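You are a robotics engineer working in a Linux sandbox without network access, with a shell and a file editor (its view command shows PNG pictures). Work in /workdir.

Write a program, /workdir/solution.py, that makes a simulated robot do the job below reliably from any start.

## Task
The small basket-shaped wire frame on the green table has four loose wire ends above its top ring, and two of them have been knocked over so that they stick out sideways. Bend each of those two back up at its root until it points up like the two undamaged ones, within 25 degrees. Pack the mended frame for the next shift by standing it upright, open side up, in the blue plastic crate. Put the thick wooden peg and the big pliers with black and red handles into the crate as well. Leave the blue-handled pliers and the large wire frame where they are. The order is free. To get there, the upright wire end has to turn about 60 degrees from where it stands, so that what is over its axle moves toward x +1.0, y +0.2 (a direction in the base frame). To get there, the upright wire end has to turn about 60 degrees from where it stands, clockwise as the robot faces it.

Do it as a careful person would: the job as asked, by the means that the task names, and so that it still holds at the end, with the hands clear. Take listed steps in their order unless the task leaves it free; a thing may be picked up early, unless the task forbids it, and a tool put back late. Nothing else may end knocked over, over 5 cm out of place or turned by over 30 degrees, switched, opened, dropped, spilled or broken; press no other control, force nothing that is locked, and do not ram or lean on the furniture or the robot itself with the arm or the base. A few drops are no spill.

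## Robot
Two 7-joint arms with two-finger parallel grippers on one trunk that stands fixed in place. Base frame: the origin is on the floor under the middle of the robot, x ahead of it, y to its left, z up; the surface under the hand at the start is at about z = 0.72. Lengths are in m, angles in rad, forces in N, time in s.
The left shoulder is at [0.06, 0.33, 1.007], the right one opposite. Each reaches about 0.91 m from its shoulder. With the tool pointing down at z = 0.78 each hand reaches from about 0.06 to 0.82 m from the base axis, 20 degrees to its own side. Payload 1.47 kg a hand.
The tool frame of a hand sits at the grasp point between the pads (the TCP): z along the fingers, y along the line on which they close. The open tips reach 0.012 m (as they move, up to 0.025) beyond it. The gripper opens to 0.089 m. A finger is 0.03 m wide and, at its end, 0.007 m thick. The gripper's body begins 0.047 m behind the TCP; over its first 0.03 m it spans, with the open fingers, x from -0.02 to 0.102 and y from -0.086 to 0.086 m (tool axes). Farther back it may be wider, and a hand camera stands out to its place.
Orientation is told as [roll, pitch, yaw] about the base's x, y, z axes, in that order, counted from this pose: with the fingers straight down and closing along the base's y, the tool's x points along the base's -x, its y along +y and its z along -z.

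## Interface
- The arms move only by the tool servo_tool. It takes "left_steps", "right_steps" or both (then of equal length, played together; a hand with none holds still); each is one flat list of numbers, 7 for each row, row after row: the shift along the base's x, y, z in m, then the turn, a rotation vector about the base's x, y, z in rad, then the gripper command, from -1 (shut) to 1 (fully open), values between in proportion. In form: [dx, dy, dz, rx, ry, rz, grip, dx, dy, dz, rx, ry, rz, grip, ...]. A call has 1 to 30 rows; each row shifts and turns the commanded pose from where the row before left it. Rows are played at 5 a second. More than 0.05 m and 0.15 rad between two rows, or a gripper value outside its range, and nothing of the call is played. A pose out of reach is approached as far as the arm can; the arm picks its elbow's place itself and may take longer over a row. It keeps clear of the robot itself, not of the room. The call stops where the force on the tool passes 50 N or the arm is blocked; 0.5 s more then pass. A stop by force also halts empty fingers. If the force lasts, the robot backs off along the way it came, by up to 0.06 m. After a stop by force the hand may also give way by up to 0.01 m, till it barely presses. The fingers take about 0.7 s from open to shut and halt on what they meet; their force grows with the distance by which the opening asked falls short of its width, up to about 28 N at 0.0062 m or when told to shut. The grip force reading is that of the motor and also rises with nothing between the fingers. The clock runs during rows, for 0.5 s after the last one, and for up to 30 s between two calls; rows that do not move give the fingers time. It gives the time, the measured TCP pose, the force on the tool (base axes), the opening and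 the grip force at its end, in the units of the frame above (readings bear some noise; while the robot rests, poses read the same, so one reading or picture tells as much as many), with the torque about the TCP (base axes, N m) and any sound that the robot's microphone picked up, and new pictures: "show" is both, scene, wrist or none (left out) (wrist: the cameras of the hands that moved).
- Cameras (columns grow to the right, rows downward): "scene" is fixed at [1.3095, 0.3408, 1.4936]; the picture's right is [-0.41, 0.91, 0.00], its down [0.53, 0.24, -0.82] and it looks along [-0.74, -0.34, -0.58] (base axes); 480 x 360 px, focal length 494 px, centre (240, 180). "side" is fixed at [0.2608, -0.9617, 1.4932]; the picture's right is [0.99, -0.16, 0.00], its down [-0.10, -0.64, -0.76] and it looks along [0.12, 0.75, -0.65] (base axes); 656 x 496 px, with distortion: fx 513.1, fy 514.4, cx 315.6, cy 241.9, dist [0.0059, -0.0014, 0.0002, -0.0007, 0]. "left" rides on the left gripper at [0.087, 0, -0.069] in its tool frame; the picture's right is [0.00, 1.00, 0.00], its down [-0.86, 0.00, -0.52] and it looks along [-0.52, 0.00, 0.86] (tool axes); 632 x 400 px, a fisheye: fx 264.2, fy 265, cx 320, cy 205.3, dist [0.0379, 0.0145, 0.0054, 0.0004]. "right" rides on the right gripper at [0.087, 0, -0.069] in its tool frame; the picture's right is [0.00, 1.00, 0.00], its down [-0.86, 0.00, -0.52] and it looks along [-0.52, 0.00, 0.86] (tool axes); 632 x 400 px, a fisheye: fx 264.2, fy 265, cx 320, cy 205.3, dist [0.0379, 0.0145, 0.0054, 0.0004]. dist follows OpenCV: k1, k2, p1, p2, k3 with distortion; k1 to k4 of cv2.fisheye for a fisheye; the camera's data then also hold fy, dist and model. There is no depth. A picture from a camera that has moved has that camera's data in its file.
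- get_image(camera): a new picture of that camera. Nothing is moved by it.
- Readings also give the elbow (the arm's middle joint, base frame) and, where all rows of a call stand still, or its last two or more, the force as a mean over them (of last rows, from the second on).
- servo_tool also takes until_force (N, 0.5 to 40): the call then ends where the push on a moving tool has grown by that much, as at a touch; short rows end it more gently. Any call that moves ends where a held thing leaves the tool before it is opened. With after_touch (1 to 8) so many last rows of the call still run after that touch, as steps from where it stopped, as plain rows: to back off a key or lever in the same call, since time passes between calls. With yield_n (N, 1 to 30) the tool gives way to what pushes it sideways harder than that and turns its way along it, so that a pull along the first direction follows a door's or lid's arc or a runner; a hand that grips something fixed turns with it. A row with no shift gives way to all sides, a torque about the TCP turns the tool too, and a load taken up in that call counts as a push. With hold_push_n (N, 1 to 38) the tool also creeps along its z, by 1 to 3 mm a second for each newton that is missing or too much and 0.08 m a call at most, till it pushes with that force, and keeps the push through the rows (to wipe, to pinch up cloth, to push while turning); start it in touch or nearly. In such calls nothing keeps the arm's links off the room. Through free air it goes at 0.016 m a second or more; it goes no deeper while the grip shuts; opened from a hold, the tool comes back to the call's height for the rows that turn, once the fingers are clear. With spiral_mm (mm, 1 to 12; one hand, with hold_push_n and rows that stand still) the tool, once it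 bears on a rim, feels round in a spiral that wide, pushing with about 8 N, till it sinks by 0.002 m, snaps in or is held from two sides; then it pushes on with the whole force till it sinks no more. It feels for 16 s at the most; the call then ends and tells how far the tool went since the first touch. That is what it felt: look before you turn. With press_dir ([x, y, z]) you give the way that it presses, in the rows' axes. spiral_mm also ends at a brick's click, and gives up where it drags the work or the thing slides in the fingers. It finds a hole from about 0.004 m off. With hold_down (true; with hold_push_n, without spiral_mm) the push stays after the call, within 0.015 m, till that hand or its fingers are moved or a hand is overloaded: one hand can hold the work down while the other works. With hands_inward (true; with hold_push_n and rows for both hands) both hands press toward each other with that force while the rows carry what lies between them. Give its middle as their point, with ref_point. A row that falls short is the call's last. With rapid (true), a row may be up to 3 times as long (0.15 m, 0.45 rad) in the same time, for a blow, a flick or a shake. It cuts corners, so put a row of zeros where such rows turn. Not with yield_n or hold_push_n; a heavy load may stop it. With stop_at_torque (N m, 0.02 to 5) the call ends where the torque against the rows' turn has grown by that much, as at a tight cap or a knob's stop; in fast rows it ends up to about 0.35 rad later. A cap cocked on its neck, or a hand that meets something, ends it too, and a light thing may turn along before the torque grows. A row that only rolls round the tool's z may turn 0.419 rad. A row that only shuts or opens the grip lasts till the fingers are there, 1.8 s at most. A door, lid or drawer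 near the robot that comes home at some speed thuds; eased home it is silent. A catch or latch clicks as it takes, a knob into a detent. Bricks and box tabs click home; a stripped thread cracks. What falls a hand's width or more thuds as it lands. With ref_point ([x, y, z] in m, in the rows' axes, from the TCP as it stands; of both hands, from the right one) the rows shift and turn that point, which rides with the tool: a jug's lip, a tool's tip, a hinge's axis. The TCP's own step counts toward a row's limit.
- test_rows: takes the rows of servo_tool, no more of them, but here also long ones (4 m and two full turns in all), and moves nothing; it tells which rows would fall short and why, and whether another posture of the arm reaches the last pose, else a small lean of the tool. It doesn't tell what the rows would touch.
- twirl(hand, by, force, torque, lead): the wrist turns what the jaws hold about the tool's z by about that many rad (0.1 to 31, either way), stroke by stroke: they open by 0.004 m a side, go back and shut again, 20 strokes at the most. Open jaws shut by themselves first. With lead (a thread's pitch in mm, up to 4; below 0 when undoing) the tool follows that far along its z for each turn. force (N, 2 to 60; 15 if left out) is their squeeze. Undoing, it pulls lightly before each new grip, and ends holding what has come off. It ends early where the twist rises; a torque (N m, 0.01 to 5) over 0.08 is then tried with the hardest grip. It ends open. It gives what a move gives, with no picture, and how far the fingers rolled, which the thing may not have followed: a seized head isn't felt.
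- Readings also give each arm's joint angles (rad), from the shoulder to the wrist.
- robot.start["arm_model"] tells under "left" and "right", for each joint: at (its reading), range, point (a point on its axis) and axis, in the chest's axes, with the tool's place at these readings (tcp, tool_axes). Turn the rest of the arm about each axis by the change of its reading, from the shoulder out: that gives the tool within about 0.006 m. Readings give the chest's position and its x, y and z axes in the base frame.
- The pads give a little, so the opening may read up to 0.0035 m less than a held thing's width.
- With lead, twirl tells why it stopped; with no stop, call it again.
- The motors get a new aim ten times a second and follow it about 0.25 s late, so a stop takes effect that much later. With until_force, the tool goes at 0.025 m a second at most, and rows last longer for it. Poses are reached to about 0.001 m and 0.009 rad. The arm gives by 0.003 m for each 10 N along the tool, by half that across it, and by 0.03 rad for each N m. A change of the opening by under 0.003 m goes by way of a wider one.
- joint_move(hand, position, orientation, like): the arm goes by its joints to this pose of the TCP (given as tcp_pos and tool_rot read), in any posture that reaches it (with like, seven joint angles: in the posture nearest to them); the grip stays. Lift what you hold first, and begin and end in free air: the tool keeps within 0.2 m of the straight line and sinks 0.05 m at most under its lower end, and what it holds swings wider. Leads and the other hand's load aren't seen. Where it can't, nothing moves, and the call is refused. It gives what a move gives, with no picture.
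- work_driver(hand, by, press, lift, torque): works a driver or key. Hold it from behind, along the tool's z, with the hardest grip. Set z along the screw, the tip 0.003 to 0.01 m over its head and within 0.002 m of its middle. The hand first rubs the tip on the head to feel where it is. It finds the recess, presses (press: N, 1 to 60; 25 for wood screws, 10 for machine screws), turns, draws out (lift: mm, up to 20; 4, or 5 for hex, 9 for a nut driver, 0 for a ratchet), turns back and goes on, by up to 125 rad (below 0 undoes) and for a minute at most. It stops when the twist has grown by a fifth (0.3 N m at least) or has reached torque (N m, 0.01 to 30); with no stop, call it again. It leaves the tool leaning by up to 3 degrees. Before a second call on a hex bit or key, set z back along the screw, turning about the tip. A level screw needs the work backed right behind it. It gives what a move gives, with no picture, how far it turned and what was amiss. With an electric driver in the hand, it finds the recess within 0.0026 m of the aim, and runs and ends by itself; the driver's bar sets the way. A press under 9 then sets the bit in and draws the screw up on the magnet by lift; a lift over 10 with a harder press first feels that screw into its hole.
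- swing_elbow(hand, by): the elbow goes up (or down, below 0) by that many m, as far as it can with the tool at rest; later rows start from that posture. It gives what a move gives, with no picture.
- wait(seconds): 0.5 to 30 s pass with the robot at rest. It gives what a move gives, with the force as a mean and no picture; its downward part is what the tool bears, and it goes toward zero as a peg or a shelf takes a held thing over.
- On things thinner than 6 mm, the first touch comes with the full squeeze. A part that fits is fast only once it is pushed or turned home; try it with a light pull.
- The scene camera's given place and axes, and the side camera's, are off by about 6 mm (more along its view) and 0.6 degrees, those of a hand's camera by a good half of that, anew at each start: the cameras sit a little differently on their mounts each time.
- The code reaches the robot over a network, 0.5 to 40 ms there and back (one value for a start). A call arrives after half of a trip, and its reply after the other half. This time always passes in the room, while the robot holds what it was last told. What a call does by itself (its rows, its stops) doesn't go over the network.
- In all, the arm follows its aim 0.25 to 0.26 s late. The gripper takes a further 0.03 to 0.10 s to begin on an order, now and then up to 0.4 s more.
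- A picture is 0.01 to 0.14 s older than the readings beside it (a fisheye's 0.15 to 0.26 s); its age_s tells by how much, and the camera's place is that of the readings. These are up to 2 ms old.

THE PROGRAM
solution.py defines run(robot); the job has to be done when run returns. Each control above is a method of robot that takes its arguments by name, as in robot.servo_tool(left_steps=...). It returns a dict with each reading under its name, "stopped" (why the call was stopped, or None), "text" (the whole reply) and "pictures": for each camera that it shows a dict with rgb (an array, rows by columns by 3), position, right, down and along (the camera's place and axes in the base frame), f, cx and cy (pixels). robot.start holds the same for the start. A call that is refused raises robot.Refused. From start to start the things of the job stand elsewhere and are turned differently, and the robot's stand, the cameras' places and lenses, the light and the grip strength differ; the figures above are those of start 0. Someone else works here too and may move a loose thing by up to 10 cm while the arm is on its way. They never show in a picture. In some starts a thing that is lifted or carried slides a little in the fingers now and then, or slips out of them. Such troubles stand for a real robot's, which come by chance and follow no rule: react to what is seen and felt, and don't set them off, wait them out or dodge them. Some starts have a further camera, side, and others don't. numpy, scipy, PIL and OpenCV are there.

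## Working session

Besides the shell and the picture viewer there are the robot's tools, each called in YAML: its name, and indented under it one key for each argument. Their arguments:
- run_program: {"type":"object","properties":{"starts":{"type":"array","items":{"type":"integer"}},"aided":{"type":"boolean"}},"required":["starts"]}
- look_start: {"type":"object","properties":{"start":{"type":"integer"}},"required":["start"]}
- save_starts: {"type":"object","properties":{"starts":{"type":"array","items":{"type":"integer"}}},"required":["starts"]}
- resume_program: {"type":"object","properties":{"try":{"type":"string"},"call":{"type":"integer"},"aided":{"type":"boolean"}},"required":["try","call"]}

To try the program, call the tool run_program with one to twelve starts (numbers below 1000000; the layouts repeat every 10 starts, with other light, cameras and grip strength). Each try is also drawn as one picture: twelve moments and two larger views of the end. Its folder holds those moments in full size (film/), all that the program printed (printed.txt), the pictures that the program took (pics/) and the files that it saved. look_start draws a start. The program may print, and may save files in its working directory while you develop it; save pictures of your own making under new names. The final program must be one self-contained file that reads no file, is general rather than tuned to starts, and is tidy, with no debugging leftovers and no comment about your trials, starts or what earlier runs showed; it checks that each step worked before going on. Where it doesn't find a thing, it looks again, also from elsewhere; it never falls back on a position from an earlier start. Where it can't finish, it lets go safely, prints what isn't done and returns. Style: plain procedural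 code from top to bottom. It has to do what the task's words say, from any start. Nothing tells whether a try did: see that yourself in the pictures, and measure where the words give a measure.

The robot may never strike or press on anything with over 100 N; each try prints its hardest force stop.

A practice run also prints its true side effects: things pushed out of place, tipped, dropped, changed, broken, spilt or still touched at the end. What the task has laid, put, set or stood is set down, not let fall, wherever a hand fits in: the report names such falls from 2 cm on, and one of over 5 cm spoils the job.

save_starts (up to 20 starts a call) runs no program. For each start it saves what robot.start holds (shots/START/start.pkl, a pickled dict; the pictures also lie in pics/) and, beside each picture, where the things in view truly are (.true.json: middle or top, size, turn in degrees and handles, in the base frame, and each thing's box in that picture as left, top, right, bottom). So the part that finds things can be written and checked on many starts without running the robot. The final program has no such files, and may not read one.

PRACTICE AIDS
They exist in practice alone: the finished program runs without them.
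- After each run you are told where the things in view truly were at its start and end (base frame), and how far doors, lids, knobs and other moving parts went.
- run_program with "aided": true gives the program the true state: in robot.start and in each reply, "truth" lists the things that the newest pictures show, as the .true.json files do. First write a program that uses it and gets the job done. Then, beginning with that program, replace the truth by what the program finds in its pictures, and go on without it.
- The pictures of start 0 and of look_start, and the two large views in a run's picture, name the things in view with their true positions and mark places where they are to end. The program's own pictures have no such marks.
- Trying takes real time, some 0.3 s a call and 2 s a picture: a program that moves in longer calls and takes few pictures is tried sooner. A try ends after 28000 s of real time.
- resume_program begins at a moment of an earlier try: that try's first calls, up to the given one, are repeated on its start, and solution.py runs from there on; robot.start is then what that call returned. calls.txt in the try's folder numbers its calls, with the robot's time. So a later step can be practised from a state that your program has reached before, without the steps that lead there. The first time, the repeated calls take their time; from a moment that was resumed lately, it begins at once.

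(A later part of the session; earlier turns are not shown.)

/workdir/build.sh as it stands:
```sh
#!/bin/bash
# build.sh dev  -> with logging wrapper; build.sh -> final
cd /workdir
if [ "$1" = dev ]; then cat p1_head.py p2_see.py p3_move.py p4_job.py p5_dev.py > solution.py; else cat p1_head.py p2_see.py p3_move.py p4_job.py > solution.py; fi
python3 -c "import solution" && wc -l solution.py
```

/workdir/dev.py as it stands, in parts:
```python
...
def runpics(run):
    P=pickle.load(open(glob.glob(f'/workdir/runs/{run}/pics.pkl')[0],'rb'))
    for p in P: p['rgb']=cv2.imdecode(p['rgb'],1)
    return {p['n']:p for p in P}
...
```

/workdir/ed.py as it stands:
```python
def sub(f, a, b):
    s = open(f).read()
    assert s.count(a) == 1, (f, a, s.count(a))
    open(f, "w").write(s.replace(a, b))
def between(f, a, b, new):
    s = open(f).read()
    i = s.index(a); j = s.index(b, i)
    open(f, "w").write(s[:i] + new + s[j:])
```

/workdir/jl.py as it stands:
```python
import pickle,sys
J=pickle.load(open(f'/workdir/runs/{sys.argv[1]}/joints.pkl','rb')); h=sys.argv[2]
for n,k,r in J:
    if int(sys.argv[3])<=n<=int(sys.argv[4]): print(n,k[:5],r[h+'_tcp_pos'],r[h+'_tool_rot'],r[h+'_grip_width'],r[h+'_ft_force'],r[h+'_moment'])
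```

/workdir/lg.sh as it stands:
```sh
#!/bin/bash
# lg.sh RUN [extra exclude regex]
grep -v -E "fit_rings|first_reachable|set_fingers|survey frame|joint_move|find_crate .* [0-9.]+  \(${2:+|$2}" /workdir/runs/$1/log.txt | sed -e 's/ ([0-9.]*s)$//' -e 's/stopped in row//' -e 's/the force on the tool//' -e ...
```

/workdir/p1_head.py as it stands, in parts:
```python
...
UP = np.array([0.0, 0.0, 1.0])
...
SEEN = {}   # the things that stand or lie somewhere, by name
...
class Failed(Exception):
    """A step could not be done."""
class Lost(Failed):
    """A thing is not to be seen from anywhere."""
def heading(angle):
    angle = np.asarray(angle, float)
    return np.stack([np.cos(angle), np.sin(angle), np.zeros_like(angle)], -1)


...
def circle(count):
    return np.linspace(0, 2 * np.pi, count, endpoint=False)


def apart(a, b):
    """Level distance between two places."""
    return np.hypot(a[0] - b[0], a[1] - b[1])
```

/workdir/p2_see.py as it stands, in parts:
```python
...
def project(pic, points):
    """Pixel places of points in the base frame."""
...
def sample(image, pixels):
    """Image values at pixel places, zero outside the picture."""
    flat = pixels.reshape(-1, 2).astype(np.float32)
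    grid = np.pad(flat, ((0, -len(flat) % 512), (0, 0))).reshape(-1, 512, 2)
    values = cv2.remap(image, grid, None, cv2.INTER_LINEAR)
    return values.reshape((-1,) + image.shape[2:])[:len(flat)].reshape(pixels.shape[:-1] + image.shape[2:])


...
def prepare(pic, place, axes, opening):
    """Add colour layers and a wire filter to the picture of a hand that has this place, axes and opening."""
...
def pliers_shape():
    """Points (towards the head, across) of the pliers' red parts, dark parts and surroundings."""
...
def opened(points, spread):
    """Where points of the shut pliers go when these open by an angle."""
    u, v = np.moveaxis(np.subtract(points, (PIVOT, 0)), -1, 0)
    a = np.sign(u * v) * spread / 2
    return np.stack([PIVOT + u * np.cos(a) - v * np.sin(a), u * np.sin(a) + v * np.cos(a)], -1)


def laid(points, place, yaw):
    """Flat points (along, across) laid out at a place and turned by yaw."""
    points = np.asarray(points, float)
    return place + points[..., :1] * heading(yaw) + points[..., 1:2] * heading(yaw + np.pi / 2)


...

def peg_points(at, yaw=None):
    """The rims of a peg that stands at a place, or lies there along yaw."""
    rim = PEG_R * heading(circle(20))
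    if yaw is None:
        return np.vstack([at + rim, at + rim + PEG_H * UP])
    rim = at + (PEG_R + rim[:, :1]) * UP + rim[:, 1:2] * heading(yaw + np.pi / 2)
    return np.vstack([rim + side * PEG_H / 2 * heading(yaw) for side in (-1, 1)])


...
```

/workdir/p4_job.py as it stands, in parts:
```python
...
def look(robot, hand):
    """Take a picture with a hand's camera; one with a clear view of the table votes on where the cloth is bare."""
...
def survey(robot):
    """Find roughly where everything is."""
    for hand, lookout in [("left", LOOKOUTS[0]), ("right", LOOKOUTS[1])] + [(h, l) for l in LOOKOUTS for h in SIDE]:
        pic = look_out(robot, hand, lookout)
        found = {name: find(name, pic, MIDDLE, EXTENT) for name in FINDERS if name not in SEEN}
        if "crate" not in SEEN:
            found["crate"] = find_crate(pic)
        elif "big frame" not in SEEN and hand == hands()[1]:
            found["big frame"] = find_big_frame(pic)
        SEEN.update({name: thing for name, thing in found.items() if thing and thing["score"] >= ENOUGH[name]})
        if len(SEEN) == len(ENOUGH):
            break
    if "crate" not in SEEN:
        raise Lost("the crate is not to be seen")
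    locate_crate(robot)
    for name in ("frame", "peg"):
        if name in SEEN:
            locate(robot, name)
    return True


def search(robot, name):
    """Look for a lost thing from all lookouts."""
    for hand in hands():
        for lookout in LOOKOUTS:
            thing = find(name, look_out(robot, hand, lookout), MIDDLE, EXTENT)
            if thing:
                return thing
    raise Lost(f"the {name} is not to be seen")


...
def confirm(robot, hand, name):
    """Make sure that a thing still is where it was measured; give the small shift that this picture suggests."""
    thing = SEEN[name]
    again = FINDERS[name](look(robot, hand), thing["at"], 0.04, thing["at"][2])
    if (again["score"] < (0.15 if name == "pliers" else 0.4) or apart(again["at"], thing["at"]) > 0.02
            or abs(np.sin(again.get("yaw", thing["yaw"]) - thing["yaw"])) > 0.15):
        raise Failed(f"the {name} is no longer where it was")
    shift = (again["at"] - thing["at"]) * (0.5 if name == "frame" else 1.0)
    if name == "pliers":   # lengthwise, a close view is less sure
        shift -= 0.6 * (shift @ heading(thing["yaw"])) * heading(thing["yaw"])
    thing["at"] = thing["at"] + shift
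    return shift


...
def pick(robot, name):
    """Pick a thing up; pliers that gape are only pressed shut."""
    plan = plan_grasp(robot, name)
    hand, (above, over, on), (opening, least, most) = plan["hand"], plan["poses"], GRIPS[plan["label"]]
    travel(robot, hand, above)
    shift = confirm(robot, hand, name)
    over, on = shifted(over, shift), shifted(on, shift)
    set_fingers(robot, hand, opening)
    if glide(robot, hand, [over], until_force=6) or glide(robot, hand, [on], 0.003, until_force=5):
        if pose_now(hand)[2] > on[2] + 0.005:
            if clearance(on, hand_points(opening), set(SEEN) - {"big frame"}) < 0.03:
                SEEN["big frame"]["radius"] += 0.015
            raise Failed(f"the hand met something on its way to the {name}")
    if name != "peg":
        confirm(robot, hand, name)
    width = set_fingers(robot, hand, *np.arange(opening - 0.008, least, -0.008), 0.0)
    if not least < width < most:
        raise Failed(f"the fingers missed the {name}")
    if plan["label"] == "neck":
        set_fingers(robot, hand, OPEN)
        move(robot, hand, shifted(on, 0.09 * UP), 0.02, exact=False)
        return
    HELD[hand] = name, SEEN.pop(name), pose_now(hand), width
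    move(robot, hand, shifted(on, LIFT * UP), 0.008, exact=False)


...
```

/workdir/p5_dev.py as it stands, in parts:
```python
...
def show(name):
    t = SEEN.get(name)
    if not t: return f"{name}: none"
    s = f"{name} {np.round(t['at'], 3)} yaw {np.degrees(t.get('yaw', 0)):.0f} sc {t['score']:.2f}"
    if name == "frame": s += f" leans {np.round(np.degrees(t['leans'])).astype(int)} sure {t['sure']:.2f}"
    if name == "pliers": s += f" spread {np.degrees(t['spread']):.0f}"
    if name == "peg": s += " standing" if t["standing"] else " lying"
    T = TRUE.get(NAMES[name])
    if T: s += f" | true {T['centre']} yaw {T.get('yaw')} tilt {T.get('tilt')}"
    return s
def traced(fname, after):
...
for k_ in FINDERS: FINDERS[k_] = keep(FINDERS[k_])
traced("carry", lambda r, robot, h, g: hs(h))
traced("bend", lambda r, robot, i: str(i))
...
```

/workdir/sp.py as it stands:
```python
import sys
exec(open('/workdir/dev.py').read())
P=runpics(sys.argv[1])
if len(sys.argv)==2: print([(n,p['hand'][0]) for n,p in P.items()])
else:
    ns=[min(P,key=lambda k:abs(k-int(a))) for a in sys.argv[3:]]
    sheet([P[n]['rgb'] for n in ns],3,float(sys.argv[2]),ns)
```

View /workdir/v/m.png

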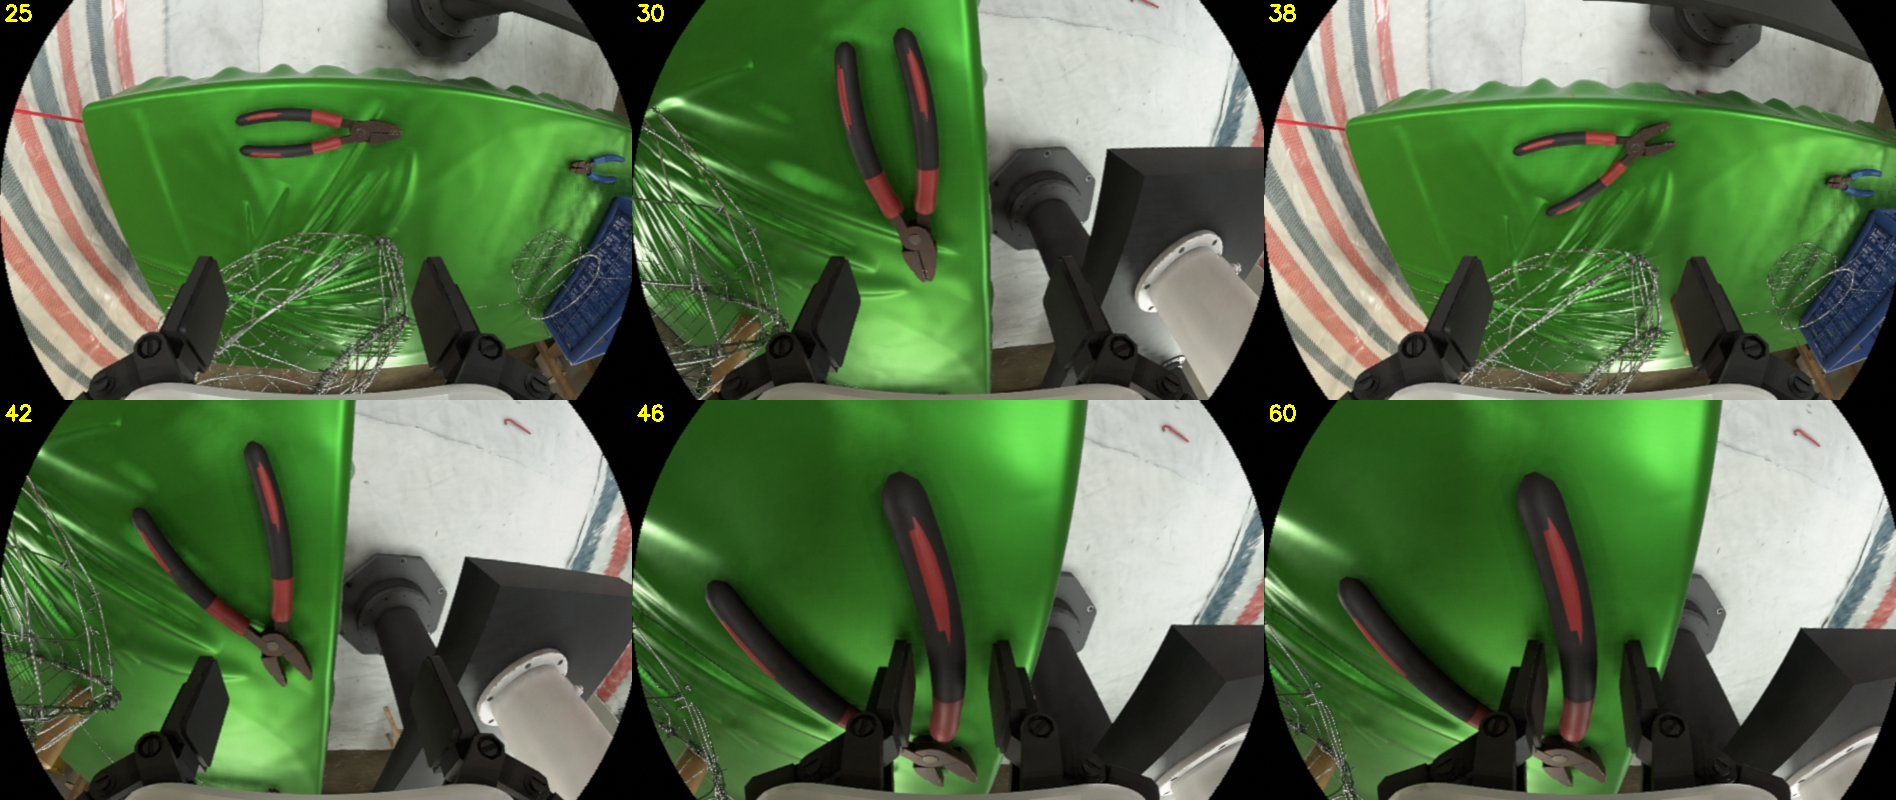

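```bash
cd /workdir && cat dev.py | head -40; cat > t19.py <<'E'
import sys,glob,os
exec(open('/workdir/dev.py').read())
def cover(pic, t):
    red, dark, around = (project(pic, laid(opened(p, t["spread"]), t["at"] + 0.011*UP, t["yaw"])) for p in pliers_shape())
    body = np.vstack([red, dark])
    return sample(np.maximum(pic["red"], pic["dark"]), body).sum() / (sample(pic["valid"], body).sum()+1), sample(pic["valid"], body).mean()
for run in sorted(glob.glob('runs/01[5-9]*')+glob.glob('runs/02*')):
    if not os.path.exists(run+'/pics.pkl'): continue
    P=runpics(os.path.basename(run))
    for n,p in P.items():
        t=p.get('seen',{}).get('pliers')
        if t and 'pose' in p and p['pose'][0][2]<.77 and apart(p['pose'][0],t['at'])<.06:
            pic=prepare(p,*p['pose'])
            rng=np.random.default_rng(0)
            alt=[cover(pic,dict(t,at=t['at']+d*heading(a),yaw=t['yaw']+rng.normal()*.1))[0] for d in (.03,.05) for a in circle(12)]
            print(run[5:],n,np.round(cover(pic,t),2),round(p['pose'][2],3),'alt max',np.round(np.sort(alt)[-3:],2))
E
python3 t19.py
```

```text
import pickle, time, glob, json
exec(open('/workdir/p1_head.py').read()); exec(open('/workdir/p2_see.py').read())
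def data(s):
    D=pickle.load(open(f'/workdir/runs/006_start{s}/pics.pkl','rb'))
    D['pics']=[prepare(p,*p['pose'],0.089) for p in D['pics']]
    return D
exec(open('/workdir/p3_move.py').read()); exec(open('/workdir/p4_job.py').read())
np.set_printoptions(suppress=True,linewidth=200)
def runpics(run):
    P=pickle.load(open(glob.glob(f'/workdir/runs/{run}/pics.pkl')[0],'rb'))
    for p in P: p['rgb']=cv2.imdecode(p['rgb'],1)
    return {p['n']:p for p in P}
def prep(p): return prepare(p,*p['pose'])
def sheet(ims,cols=3,scale=1.0,labels=None):
    ims=[cv2.resize(np.ascontiguousarray(i[:,:,::-1]),(632,400)) for i in ims]
    for i,l in zip(ims,labels or []): cv2.putText(i,str(l),(4,20),0,0.7,(0,255,255),2)
    while len(ims)%cols: ims.append(np.zeros_like(ims[0]))
    cv2.imwrite('/workdir/v/m.png',cv2.resize(np.vstack([np.hstack(ims[i:i+cols]) for i in range(0,len(ims),cols)]),None,fx=scale,fy=scale,interpolation=cv2.INTER_AREA))
def true_leans(p, frame):
    """leans (deg) of the ends in the order of frame['yaw'], from the truth of one picture (nan if not listed)"""
    T={t['name']:t for t in p['truth']}
    out=np.full(4,np.nan)
    c=frame['at']
    for t in p['truth']:
        if t['name'] in('upright wire end','upright wire end middle','upright wire end tip'):
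            pv=np.array(t['pivot'])-c; ce=np.array(t['centre'])-c
            i=int(np.round((np.arctan2(pv[1],pv[0])-frame['yaw'])/(np.pi/2)))%4
            if t['name']=='upright wire end': out[i]=3.5-t['now']
            elif np.isnan(out[i]):
                d=ce-pv; out[i]=np.degrees(np.arctan2(d@heading(frame['yaw']+i*np.pi/2),d[2]))
    return out
017_start1 37 [0.79 0.58] 0.086 alt max [0.58 0.67 0.7 ]
017_start1 61 [0.96 0.6 ] 0.086 alt max [0.69 0.73 0.84]
017_start5 54 [0.78 0.5 ] 0.035 alt max [0.45 0.68 0.73]
017_start5 78 [0.81 0.59] 0.086 alt max [0.44 0.47 0.49]
017_start7 37 [0.94 0.51] 0.036 alt max [0.44 0.55 0.59]
017_start7 64 [0.91 0.6 ] 0.086 alt max [0.69 0.72 0.75]
018_start0 32 [0.91 0.49] 0.036 alt max [0.58 0.64 0.81]
018_start0 57 [0.19 0.57] 0.086 alt max [0.33 0.44 0.47]
018_start0 71 [0.91 0.49] 0.036 alt max [0.41 0.41 0.63]
018_start0 106 [0.96 0.8 ] 0.086 alt max [0.48 0.48 0.64]
018_start4 34 [0.98 0.58] 0.086 alt max [0.61 0.64 0.73]
018_start4 72 [0.84 0.76] 0.086 alt max [0.4  0.45 0.53]
018_start5 70 [0.78 0.52] 0.035 alt max [0.45 0.68 0.74]
018_start5 94 [0.86 0.6 ] 0.086 alt max [0.45 0.47 0.47]
018_start8 53 [0.89 0.78] 0.086 alt max [0.52 0.61 0.69]
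018_start8 81 [0.92 0.6 ] 0.086 alt max [0.67 0.69 0.71]
020_start2 29 [0.96 0.61] 0.086 alt max [0.61 0.66 0.69]
020_start3 36 [0.88 0.75] 0.036 alt max [0.58 0.69 0.78]
020_start4 34 [0.99 0.62] 0.086 alt max [0.59 0.67 0.72]
020_start6 32 [0.96 0.61] 0.086 alt max [0.58 0.6  0.72]
020_start9 46 [0.94 0.47] 0.036 alt max [0.5  0.61 0.64]
020_start9 60 [0.93 0.47] 0.035 alt max [0.51 0.59 0.64]
```

```bash
cd /workdir && python3 - <<'E'
from ed import *
sub('p2_see.py','''def peg_points(at, yaw=None):''','''def pliers_shown(pic, pliers):
    """How much of the pliers shows where they were measured to be, as far as the fingers leave them in view."""
    body = opened(np.vstack(pliers_shape()[:2]), pliers["spread"])
    pixels = project(pic, laid(body, pliers["at"] + 0.011 * UP, pliers["yaw"]))
    return sample(np.maximum(pic["red"], pic["dark"]), pixels).sum() / (sample(pic["valid"], pixels).sum() + 1)


def peg_points(at, yaw=None):''')
sub('p4_job.py','''    if (again["score"] < (0.15 if name == "pliers" else 0.4) or apart(again["at"], thing["at"]) > 0.02
            or abs(np.sin(again.get("yaw", thing["yaw"]) - thing["yaw"])) > 0.15):
        raise Failed(f"the {name} is no longer where it was")''','''    if (again["score"] < 0.4 or apart(again["at"], thing["at"]) > 0.02
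            or abs(np.sin(again.get("yaw", thing["yaw"]) - thing["yaw"])) > 0.15):
        raise Failed(f"the picture no longer shows the {name} in place")''')
sub('p4_job.py','''    if name != "peg":
        confirm(robot, hand, name)
''','''    if name == "frame":
        confirm(robot, hand, name)
    if name == "pliers" and pliers_shown(look(robot, hand), SEEN[name]) < 0.65:
        raise Failed("the picture does not show the pliers between the fingers")
''')
sub('p4_job.py','raise Lost(f"the {name} is not to be seen")','raise Lost(f"no picture shows the {name}")')
sub('p4_job.py','raise Lost("the crate is not to be seen")','raise Lost("no picture shows the crate")')
sub('p5_dev.py','traced("carry"','traced("pliers_shown", lambda r, *a: f"{r:.2f}")\ntraced("carry"')
E
./build.sh dev
```

```text
1372 solution.py
```

run_program:
  starts: [0,4,2,3,6,9]

```text
start 0: the program ran to its end; ended at 488 s after 258 calls; force stops 0; side effects: none; picture: runs/021_start0/film.png
truly, at the start (base frame, m): small started wire frame middle [0.64, -0.05, 0.77], turned 180.0 degrees; crate top [0.681, 0.259, 0.733], turned 180.0 degrees; thick wooden mandrel middle [0.37, -0.233, 0.78], turned 87.0 degrees; combination pliers middle [0.423, -0.469, 0.728], turned -98.0 degrees; small blue pliers middle [0.419, 0.0, 0.727], turned -85.0 degrees; pliers handle middle [0.443, 0.012, 0.726], turned to 6.0 degrees (shut 0.0, open 32.0); raised wire end tip middle [0.614, -0.493, 0.987], turned to -0.0 degrees (shut 0.0, open 178.0); raised wire end middle middle [0.595, -0.508, 0.977], turned to 0.0 degrees (shut 0.0, open 178.0); short cut length of wire middle [0.404, 0.31, 0.721]; long cut length of wire middle [0.37, 0.345, 0.721]; middle cut length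 of wire middle [0.439, 0.33, 0.721]
truly, at the end (base frame, m): small started wire frame middle [0.76, 0.242, 0.784], turned -148.0 degrees; crate top [0.681, 0.259, 0.733], turned 180.0 degrees; thick wooden mandrel middle [0.545, 0.302, 0.793], turned 176.0 degrees; combination pliers middle [0.636, 0.26, 0.742], turned 91.0 degrees; raised wire end middle [0.58, -0.517, 0.966], turned to -0.0 degrees (shut 0.0, open 178.0); raised wire end middle middle [0.595, -0.508, 0.977], turned to 0.0 degrees (shut 0.0, open 178.0); raised wire end tip middle [0.614, -0.493, 0.987], turned to -0.0 degrees (shut 0.0, open 178.0); steel parts dish middle [0.43, 0.68, 0.741], turned 180.0 degrees
truly, parts that move: pliers handle turns from 0 (shut) to 32 (open) degrees: 6 at the start, -0 to 6 on the way, 0 at the end; raised wire end tip turns from 0 (shut) to 178 (open) degrees: -0 at the start, -0 to -0 on the way, -0 at the end; raised wire end middle turns from 0 (shut) to 178 (open) degrees: 0 at the start, 0 to 0 on the way, 0 at the end; pliers handle turns from 0 (shut) to 32 (open) degrees: 6 at the start, 6 to 6 on the way, 6 at the end; pliers handle turns from 0 (shut) to 32 (open) degrees: 1 at the start, 1 to 1 on the way, 1 at the end; raised wire end turns from 0 (shut) to 178 (open) degrees: -0 at the start, -0 to -0 on the way, -0 at the end; short hooked wire end middle turns from 0 (shut) to 178 (open) degrees: 0 at the start, 0 to 0 on the way, 0 at the end; upright wire end tip turns from 0 (shut) to 178 (open) degrees: -0 at the start, -0 to -0 on the way, 0 at the end
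Trouble: the crate is no longer where it was

start 4: the program ran to its end; ended at 385 s after 221 calls; force stops 0; side effects: none; picture: runs/021_start4/film.png
truly, at the start (base frame, m): small started wire frame middle [0.54, 0.0, 0.77], turned 180.0 degrees; crate top [0.581, 0.309, 0.733], turned 180.0 degrees; thick wooden mandrel middle [0.529, -0.196, 0.78], turned 122.0 degrees; combination pliers middle [0.261, -0.501, 0.728], turned -91.0 degrees; raised wire end tip middle [0.514, -0.443, 0.987], turned to -0.0 degrees (shut 0.0, open 178.0); raised wire end middle middle [0.495, -0.458, 0.977], turned to 0.0 degrees (shut 0.0, open 178.0)
truly, at the end (base frame, m): small started wire frame middle [0.659, 0.297, 0.784], turned -152.0 degrees; crate top [0.581, 0.309, 0.733], turned 180.0 degrees; thick wooden mandrel middle [0.452, 0.278, 0.793], turned -58.0 degrees; combination pliers middle [0.516, 0.286, 0.741], turned -90.0 degrees; raised wire end middle [0.48, -0.467, 0.966], turned to -0.0 degrees (shut 0.0, open 178.0); raised wire end middle middle [0.495, -0.458, 0.977], turned to 0.0 degrees (shut 0.0, open 178.0); raised wire end tip middle [0.514, -0.443, 0.987], turned to -0.0 degrees (shut 0.0, open 178.0); short hooked wire end middle middle [0.682, -0.51, 0.988], turned to 0.0 degrees (shut 0.0, open 178.0); short hooked wire end tip middle [0.693, -0.511, 0.997], turned to -0.0 degrees (shut 0.0, open 178.0); wire S-hook middle [0.41, 0.62, 0.722], turned -55.0 degrees; large wire frame middle [0.606, -0.516, 0.87], turned 180.0 degrees; steel parts dish middle [0.33, 0.73, 0.741], turned 180.0 degrees; upright wire end tip middle [0.603, 0.36, 0.9], turned to 0.0 degrees (shut 0.0, open 178.0); long cut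 length of wire middle [0.27, 0.395, 0.721]; middle cut length of wire middle [0.339, 0.38, 0.721]; upright wire end middle middle [0.603, 0.36, 0.868], turned to -0.3 degrees (shut 0.0, open 178.0)
truly, parts that move: raised wire end tip turns from 0 (shut) to 178 (open) degrees: -0 at the start, -0 to -0 on the way, -0 at the end; raised wire end middle turns from 0 (shut) to 178 (open) degrees: 0 at the start, 0 to 0 on the way, 0 at the end; pliers handle turns from 0 (shut) to 32 (open) degrees: 1 at the start, -0 to 6 on the way, -0 at the end; short hooked wire end tip turns from 0 (shut) to 178 (open) degrees: -0 at the start, -0 to -0 on the way, -0 at the end; pliers handle turns from 0 (shut) to 32 (open) degrees: 1 at the start, 1 to 1 on the way, 1 at the end; pliers handle turns from 0 (shut) to 32 (open) degrees: 6 at the start, 6 to 6 on the way, 6 at the end; short hooked wire end middle turns from 0 (shut) to 178 (open) degrees: 0 at the start, 0 to 0 on the way, 0 at the end; long hooked wire end tip turns from 0 (shut) to 178 (open) degrees: 0 at the start, 0 to 0 on the way, 0 at the end

start 2: the program ran to its end; ended at 370 s after 205 calls; force stops 0; side effects: none; picture: runs/021_start2/film.png
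truly, at the start (base frame, m): small started wire frame middle [0.59, 0.0, 0.77], turned 180.0 degrees; crate top [0.631, 0.309, 0.733], turned 180.0 degrees; thick wooden mandrel middle [0.625, -0.155, 0.78], turned -143.0 degrees; combination pliers middle [0.364, -0.282, 0.728], turned -82.0 degrees; raised wire end tip middle [0.564, -0.443, 0.987], turned to -0.0 degrees (shut 0.0, open 178.0); raised wire end middle middle [0.545, -0.458, 0.977], turned to 0.0 degrees (shut 0.0, open 178.0); pliers handle middle [0.388, -0.264, 0.728], turned to 1.0 degrees (shut 0.0, open 32.0); small blue pliers middle [0.369, 0.05, 0.727], turned -85.0 degrees; pliers handle middle [0.393, 0.062, 0.726], turned to 6.0 degrees (shut 0.0, open 32.0); short cut length of wire middle [0.354, 0.36, 0.721]; middle cut length of wire middle [0.389, 0.38, 0.721]; long cut length of wire middle [0.32, 0.395, 0.721]
truly, at the end (base frame, m): small started wire frame middle [0.703, 0.316, 0.784], turned -146.0 degrees; crate top [0.631, 0.309, 0.733], turned 180.0 degrees; thick wooden mandrel middle [0.505, 0.281, 0.793], turned 106.0 degrees; combination pliers middle [0.562, 0.293, 0.741], turned -88.0 degrees; raised wire end middle [0.53, -0.467, 0.966], turned to -0.0 degrees (shut 0.0, open 178.0); raised wire end middle middle [0.545, -0.458, 0.977], turned to 0.0 degrees (shut 0.0, open 178.0); raised wire end tip middle [0.564, -0.443, 0.987], turned to -0.0 degrees (shut 0.0, open 178.0); straight wire end tip middle [0.543, -0.348, 0.869], turned to -0.0 degrees (shut 0.0, open 178.0); steel parts dish middle [0.38, 0.73, 0.741], turned 180.0 degrees; long cut length of wire middle [0.32, 0.395, 0.721]; wire S-hook middle [0.46, 0.62, 0.722], turned -55.0 degrees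; upright wire end tip middle [0.631, 0.382, 0.899], turned to 0.0 degrees (shut 0.0, open 178.0); middle cut length of wire middle [0.389, 0.38, 0.721]; short cut length of wire middle [0.354, 0.36, 0.721]
truly, parts that move: raised wire end tip turns from 0 (shut) to 178 (open) degrees: -0 at the start, -0 to -0 on the way, -0 at the end; raised wire end middle turns from 0 (shut) to 178 (open) degrees: 0 at the start, 0 to 0 on the way, 0 at the end; pliers handle turns from 0 (shut) to 32 (open) degrees: 1 at the start, 1 to 1 on the way, 1 at the end; pliers handle turns from 0 (shut) to 32 (open) degrees: 6 at the start, 6 to 6 on the way, 6 at the end; pliers handle turns from 0 (shut) to 32 (open) degrees: 6 at the start, -0 to 6 on the way, -0 at the end; raised wire end turns from 0 (shut) to 178 (open) degrees: -0 at the start, -0 to -0 on the way, -0 at the end; short hooked wire end middle turns from 0 (shut) to 178 (open) degrees: 0 at the start, 0 to 0 on the way, 0 at the end; upright wire end tip turns from 0 (shut) to 178 (open) degrees: -0 at the start, -0 to -0 on the way, -0 at the end
Trouble: the hand met something on its way to the pliers

start 3: the program ran to its end; ended at 430 s after 247 calls; force stops 0; side effects: none; picture: runs/021_start3/film.png
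truly, at the start (base frame, m): small started wire frame middle [0.54, 0.0, 0.77], turned 180.0 degrees; crate top [0.581, 0.309, 0.733], turned 180.0 degrees; thick wooden mandrel middle [0.574, -0.229, 0.78], turned 136.0 degrees; combination pliers middle [0.298, -0.547, 0.728], turned -63.0 degrees; raised wire end tip middle [0.514, -0.443, 0.987], turned to -0.0 degrees (shut 0.0, open 178.0)
truly, at the end (base frame, m): small started wire frame middle [0.66, 0.305, 0.784], turned -56.0 degrees; crate top [0.581, 0.309, 0.733], turned 180.0 degrees; thick wooden mandrel middle [0.457, 0.262, 0.793], turned -133.0 degrees; combination pliers middle [0.52, 0.288, 0.741], turned -89.0 degrees; raised wire end middle [0.48, -0.467, 0.966], turned to -0.0 degrees (shut 0.0, open 178.0); raised wire end middle middle [0.495, -0.458, 0.977], turned to 0.0 degrees (shut 0.0, open 178.0); raised wire end tip middle [0.514, -0.443, 0.987], turned to -0.0 degrees (shut 0.0, open 178.0); short hooked wire end middle middle [0.682, -0.51, 0.988], turned to 0.0 degrees (shut 0.0, open 178.0); short hooked wire end tip middle [0.693, -0.511, 0.997], turned to -0.0 degrees (shut 0.0, open 178.0); large wire frame middle [0.606, -0.516, 0.87], turned 180.0 degrees; upright wire end tip middle [0.594, 0.365, 0.896], turned to -0.0 degrees (shut 0.0, open 178.0); steel parts dish middle [0.33, 0.73, 0.741], turned 180.0 degrees; long cut length of wire middle [0.27, 0.395, 0.721]; upright wire end middle middle [0.596, 0.364, 0.866], turned to 0.0 degrees (shut 0.0, open 178.0); middle cut length of wire middle [0.339, 0.38, 0.721]; short cut length of wire middle [0.304, 0.36, 0.721]
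truly, parts that move: raised wire end tip turns from 0 (shut) to 178 (open) degrees: -0 at the start, -0 to -0 on the way, -0 at the end; pliers handle turns from 0 (shut) to 32 (open) degrees: 1 at the start, -0 to 6 on the way, -0 at the end; pliers handle turns from 0 (shut) to 32 (open) degrees: 1 at the start, 1 to 1 on the way, 1 at the end; pliers handle turns from 0 (shut) to 32 (open) degrees: 6 at the start, 6 to 6 on the way, 6 at the end; raised wire end turns from 0 (shut) to 178 (open) degrees: -0 at the start, -0 to -0 on the way, -0 at the end; raised wire end middle turns from 0 (shut) to 178 (open) degrees: 0 at the start, 0 to 0 on the way, 0 at the end; short hooked wire end middle turns from 0 (shut) to 178 (open) degrees: 0 at the start, 0 to 0 on the way, 0 at the end; short hooked wire end tip turns from 0 (shut) to 178 (open) degrees: -0 at the start, -0 to -0 on the way, -0 at the end

start 6: the program ran to its end; ended at 452 s after 330 calls; force stops 0; side effects: none; picture: runs/021_start6/film.png
truly, at the start (base frame, m): small started wire frame middle [0.54, 0.05, 0.77], turned 180.0 degrees; crate top [0.581, 0.359, 0.733], turned 180.0 degrees; thick wooden mandrel middle [0.571, -0.105, 0.78], turned 142.0 degrees; combination pliers middle [0.315, -0.305, 0.728], turned -89.0 degrees; raised wire end tip middle [0.514, -0.393, 0.987], turned to -0.0 degrees (shut 0.0, open 178.0); raised wire end middle middle [0.495, -0.408, 0.977], turned to 0.0 degrees (shut 0.0, open 178.0)
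truly, at the end (base frame, m): small started wire frame middle [0.653, 0.355, 0.784], turned 125.0 degrees; crate top [0.58, 0.357, 0.733], turned 180.0 degrees; thick wooden mandrel middle [0.509, 0.19, 0.78], turned 134.0 degrees; combination pliers middle [0.505, 0.337, 0.741], turned -89.0 degrees; raised wire end middle [0.48, -0.417, 0.966], turned to -0.0 degrees (shut 0.0, open 178.0); raised wire end middle middle [0.495, -0.408, 0.977], turned to 0.0 degrees (shut 0.0, open 178.0); raised wire end tip middle [0.514, -0.393, 0.987], turned to -0.0 degrees (shut 0.0, open 178.0); upright wire end tip middle [0.579, 0.418, 0.889], turned to 0.1 degrees (shut 0.0, open 178.0); straight wire end tip middle [0.493, -0.298, 0.869], turned to -0.0 degrees (shut 0.0, open 178.0); straight wire end middle middle [0.499, -0.304, 0.86], turned to -0.0 degrees (shut 0.0, open 178.0); short hooked wire end middle middle [0.682, -0.46, 0.988], turned to 0.0 degrees (shut 0.0, open 178.0); long cut length of wire middle [0.27, 0.445, 0.721]; middle cut length of wire middle [0.339, 0.43, 0.721]; large wire frame middle [0.606, -0.466, 0.87], turned 180.0 degrees; short cut length of wire middle [0.304, 0.41, 0.721]; wire S-hook middle [0.41, 0.67, 0.722], turned -55.0 degrees
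truly, parts that move: raised wire end tip turns from 0 (shut) to 178 (open) degrees: -0 at the start, -0 to -0 on the way, -0 at the end; raised wire end middle turns from 0 (shut) to 178 (open) degrees: 0 at the start, 0 to 0 on the way, 0 at the end; pliers handle turns from 0 (shut) to 32 (open) degrees: 6 at the start, -0 to 8.2 on the way, -0 at the end; raised wire end turns from 0 (shut) to 178 (open) degrees: -0 at the start, -0 to -0 on the way, -0 at the end; short hooked wire end middle turns from 0 (shut) to 178 (open) degrees: 0 at the start, 0 to 0 on the way, 0 at the end; short hooked wire end tip turns from 0 (shut) to 178 (open) degrees: -0 at the start, -0 to -0 on the way, -0 at the end; upright wire end turns from 0 (shut) to 178 (open) degrees: -60 at the start, -60 to -0 on the way, -7.1 at the end; upright wire end middle turns from 0 (shut) to 178 (open) degrees: 0 at the start, 0 to 0 on the way, 0 at the end
Trouble: the hand met something on its way to the pliers
Trouble: the peg slipped out of the fingers
Trouble: the hand met something on its way to the peg
Trouble: the hand met something on its way to the peg
Trouble: the hand met something on its way to the peg
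Trouble: the hand met something on its way to the peg
Trouble: the hand met something on its way to the peg
Trouble: the hand met something on its way to the peg
Trouble: the picture no longer shows the peg in place
Trouble: the picture no longer shows the peg in place
Trouble: the hand met something on its way to the peg
Trouble: the hand met something on its way to the peg
Not done: packing the peg

start 9: the program ran to its end; ended at 453 s after 247 calls; force stops 0; side effects: none; picture: runs/021_start9/film.png
truly, at the start (base frame, m): small started wire frame middle [0.59, 0.0, 0.77], turned 180.0 degrees; crate top [0.631, 0.309, 0.733], turned 180.0 degrees; thick wooden mandrel middle [0.656, -0.262, 0.78], turned -155.0 degrees; combination pliers middle [0.365, -0.469, 0.728], turned 92.0 degrees; raised wire end tip middle [0.564, -0.443, 0.987], turned to -0.0 degrees (shut 0.0, open 178.0)
truly, at the end (base frame, m): small started wire frame middle [0.707, 0.308, 0.784], turned -146.0 degrees; crate top [0.631, 0.309, 0.733], turned 180.0 degrees; thick wooden mandrel middle [0.505, 0.268, 0.793], turned -61.0 degrees; combination pliers middle [0.58, 0.319, 0.742], turned 94.0 degrees; raised wire end middle [0.53, -0.467, 0.966], turned to -0.0 degrees (shut 0.0, open 178.0); raised wire end middle middle [0.545, -0.458, 0.977], turned to 0.0 degrees (shut 0.0, open 178.0); raised wire end tip middle [0.564, -0.443, 0.987], turned to -0.0 degrees (shut 0.0, open 178.0); straight wire end tip middle [0.543, -0.348, 0.869], turned to -0.0 degrees (shut 0.0, open 178.0); steel parts dish middle [0.38, 0.73, 0.741], turned 180.0 degrees; long cut length of wire middle [0.32, 0.395, 0.721]; wire S-hook middle [0.46, 0.62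, 0.722], turned -55.0 degrees; middle cut length of wire middle [0.389, 0.38, 0.721]; upright wire end tip middle [0.638, 0.37, 0.899], turned to 0.1 degrees (shut 0.0, open 178.0); short cut length of wire middle [0.354, 0.36, 0.721]
truly, parts that move: raised wire end tip turns from 0 (shut) to 178 (open) degrees: -0 at the start, -0 to -0 on the way, -0 at the end; pliers handle turns from 0 (shut) to 32 (open) degrees: 1 at the start, -0 to 6 on the way, 0 at the end; pliers handle turns from 0 (shut) to 32 (open) degrees: 1 at the start, 1 to 1 on the way, 1 at the end; pliers handle turns from 0 (shut) to 32 (open) degrees: 6 at the start, 6 to 6 on the way, 6 at the end; raised wire end turns from 0 (shut) to 178 (open) degrees: -0 at the start, -0 to -0 on the way, -0 at the end; raised wire end middle turns from 0 (shut) to 178 (open) degrees: 0 at the start, 0 to 0 on the way, 0 at the end; short hooked wire end middle turns from 0 (shut) to 178 (open) degrees: 0 at the start, 0 to 0 on the way, 0 at the end; upright wire end tip turns from 0 (shut) to 178 (open) degrees: -0 at the start, -0 to -0 on the way, -0 at the end
```

```bash
cd /workdir && ./lg.sh 021_start6 | sed -n '1,200p' | grep -n "" | sed -n '5,16p;44,85p' | cut -c1-170; python3 sp.py 021_start6
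```

```text
5:[37] #26 plan_grasp left both handles [ 0.33 -0.28 0.74 4.73 0. 0. ] room 0.034
6:[40] #28 confirm pliers [-0.001 -0.002] sc 0.94
7:[45] call 31 10 (left hand): touch [0.326, -0.2861, 0.747] {F: [0.8, 1.1, 2.1] g: 0.2}
8:[48] pick FAILED the hand met something on its way to the pliers
9:[56] #39 locate pliers [ 0.296 -0.249 ] yaw 234 sc 0.86 spread 7
10:[56] #40 plan_grasp left both handles [ 0.31 -0.23 0.74 4.08 0. 0. ] room 0.068
11:[59] #42 confirm pliers [ 0.001 -0.002] sc 0.89
12:[67] #46 pliers_shown 0.96
13:[72] #48 pick pliers left w 0.0615 gf 25.6 F [0.2, 0.4, -4.0] M [0.01, -0.02, 0.01]
14:[85] #52 carry left w 0.0615 gf 25.3 F [0.1, -1.0, -2.6] M [0.06, -0.03, 0.03]
15:[85] #53 find_crate [0.581 0.354] 0.97 check
16:[93] call 55 22 (left hand): touch [0.5142, 0.3612, 0.7549] {F: [0.0, 0.3, -3.6] g: 25.8}
44:[249] call 155 25 (left hand): touch [0.5676, 0.3535, 0.8158] {F: [-1.5, 0.5, 0.2] g: 22.1}
45:[260] #159 put left w 0.089 gf 0.1 F [-0.4, -0.7, 0.2] M [0.0, 0.0, -0.02]
46:[270] #167 locate frame [0.653 0.358 0.733] yaw 49 sc 0.80 leans [4 7 6 5] sure 0.15
47:[274] #170 locate peg [ 0.573 -0.104 ] yaw 0 sc 0.89 standing
48:[274] #171 plan_grasp left peg [ 0.57 -0.1 0.81 3.14 -0. -0. ] room 0.075
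49:[275] #173 confirm peg [-0.001 -0.003] sc 0.94
50:[287] #178 pick peg left w 0.0402 gf 24.7 F [0.2, -0.8, -1.1] M [0.01, 0.04, -0.01]
51:[295] call 182 12 (left hand): the held thing left the tool; the commanded pose is no [0.4765, 0.2487, 1.059] {F: [-0.6, 0.2, 0.3] g: 19.7}
52:[297] carry FAILED the peg slipped out of the fingers
53:[297] put FAILED the peg slipped out of the fingers
54:[318] #199 locate peg [0.513 0.191] yaw 0 sc 0.86 standing
55:[318] #200 plan_grasp left peg [ 0.51 0.19 0.81 3.14 -0. -0. ] room -0.007
56:[324] #203 confirm peg [-0.005 0.001] sc 0.86
57:[328] call 206 2 (left hand): touch [0.5103, 0.191, 0.8438] {F: [-0.8, -0.4, 0.4] g: 0.1}
58:[329] pick FAILED the hand met something on its way to the peg
59:[333] #211 locate peg [0.512 0.191] yaw 0 sc 0.87 standing
60:[333] #212 plan_grasp left peg [ 0.51 0.19 0.81 3.14 -0. -0. ] room -0.008
61:[334] #214 confirm peg [-0.001 0. ] sc 0.86
62:[338] call 217 3 (left hand): touch [0.5119, 0.1906, 0.8439] {F: [-0.3, -1.1, 0.6] g: 0.1}
63:[339] pick FAILED the hand met something on its way to the peg
64:[343] #222 locate peg [0.512 0.191] yaw 0 sc 0.90 standing
65:[343] #223 plan_grasp left peg [ 0.51 0.19 0.81 3.14 -0. -0. ] room -0.008
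66:[344] #225 confirm peg [-0.004 -0. ] sc 0.81
67:[349] call 228 2 (left hand): touch [0.5099, 0.1895, 0.8438] {F: [-0.2, -0.6, 0.1] g: 0.0}
68:[350] pick FAILED the hand met something on its way to the peg
69:[353] #233 locate peg [0.513 0.192] yaw 0 sc 0.88 standing
70:[353] #234 plan_grasp left peg [ 0.51 0.19 0.81 3.14 -0. -0. ] room -0.009
71:[355] #236 confirm peg [-0.003 -0.001] sc 0.82
72:[359] call 239 3 (left hand): touch [0.5089, 0.1902, 0.8436] {F: [-1.0, 0.0, 1.6] g: 0.0}
73:[360] pick FAILED the hand met something on its way to the peg
74:[364] #244 locate pliers [0.514 0.34 0.733] yaw 271 sc 0.89 spread 0
75:[367] #247 locate peg [0.513 0.191] yaw 0 sc 0.90 standing
76:[372] #253 locate frame [0.654 0.357 0.733] yaw 50 sc 0.84 leans [-6 13 1 4] sure 0.13
77:[374] #256 locate peg [0.511 0.189] yaw 0 sc 0.90 standing
78:[374] #257 plan_grasp left peg [ 0.51 0.19 0.81 3.14 -0. -0. ] room -0.006
79:[379] #260 confirm peg [-0.002 0.002] sc 0.86
80:[380] call 262 2 (left hand): touch [0.5115, 0.1903, 0.8436] {F: [-2.4, 0.0, 3.5] g: 0.1}
81:[384] pick FAILED the hand met something on its way to the peg
82:[387] #267 locate peg [0.511 0.191] yaw 0 sc 0.87 standing
83:[387] #268 plan_grasp left peg [ 0.51 0.19 0.81 3.14 -0. -0. ] room -0.008
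84:[388] #270 confirm peg [-0.003 -0. ] sc 0.81
85:[393] call 273 3 (left hand): touch [0.5081, 0.1896, 0.8436] {F: [-1.0, 0.0, 0.7] g: 0.2}
[(3, 'l'), (6, 'r'), (10, 'l'), (13, 'l'), (16, 'l'), (19, 'l'), (22, 'l'), (25, 'l'), (28, 'l'), (36, 'l'), (39, 'l'), (42, 'l'), (46, 'l'), (53, 'l'), (62, 'l'), (65, 'l'), (68, 'l'), (71, 'l'), (74, 'l'), (78, 'l'), (91, 'l'), (94, 'l'), (98, 'r'), (101, 'r'), (112, 'l'), (115, 'l'), (118, 'l'), (121, 'l'), (129, 'l'), (132, 'l'), (135, 'l'), (138, 'l'), (142, 'l'), (146, 'l'), (153, 'l'), (162, 'l'), (167, 'l'), (170, 'l'), (173, 'l'), (187, 'l'), (190, 'l'), (193, 'l'), (196, 'l'), (199, 'l'), (203, 'l'), (211, 'l'), (214, 'l'), (222, 'l'), (225, 'l'), (233, 'l'), (236, 'l'), (244, 'l'), (247, 'l'), (250, 'l'), (253, 'l'), (256, 'l'), (260, 'l'), (267, 'l'), (270, 'l'), (278, 'l'), (281, 'l'), (285, 'l'), (288, 'l'), (292, 'l'), (295, 'l'), (299, 'l'), (306, 'l'), (309, 'l'), (317, 'l'), (320, 'l'), (323, 'l'), (326, 'l'), (329, 'l')]
```

```bash
cd /workdir && python3 sp.py 021_start6 1.0 187 190 199 203 253 329; python3 jl.py 021_start6 left 176 184
```

```text
176 servo [0.5719, -0.1055, 0.8133] [-0.001, 0.002, 3.142] 0.075 [-1.2, -0.4, -0.5] [0.0, -0.03, 0.0]
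177 servo [0.5721, -0.1052, 0.8134] [0.009, 0.002, -3.142] 0.0402 [0.1, 0.3, -0.4] [-0.01, 0.0, -0.04]
178 servo [0.5718, -0.1074, 0.8521] [-0.002, 0.0, -3.142] 0.0402 [0.2, -0.8, -1.1] [0.01, 0.04, -0.01]
180 servo [0.5317, 0.1029, 0.8516] [-0.009, -0.009, 3.141] 0.0402 [0.4, -0.5, -1.1] [-0.01, 0.01, -0.01]
181 servo [0.5335, 0.1011, 1.0581] [0.014, 0.005, -3.105] 0.0402 [-0.3, -0.1, -0.9] [-0.02, 0.01, 0.0]
182 servo [0.4765, 0.2487, 1.059] [0.01, 0.009, -3.11] 0.0 [-0.6, 0.2, 0.3] [-0.08, 0.05, 0.01]
183 servo [0.4762, 0.247, 1.059] [0.011, 0.009, -3.114] 0.0251 [-0.2, 0.4, 0.3] [-0.01, -0.02, 0.02]
184 servo [0.4762, 0.247, 1.059] [0.011, 0.009, -3.114] 0.0891 [-0.9, 0.0, 0.6] [-0.03, 0.03, 0.0]
```

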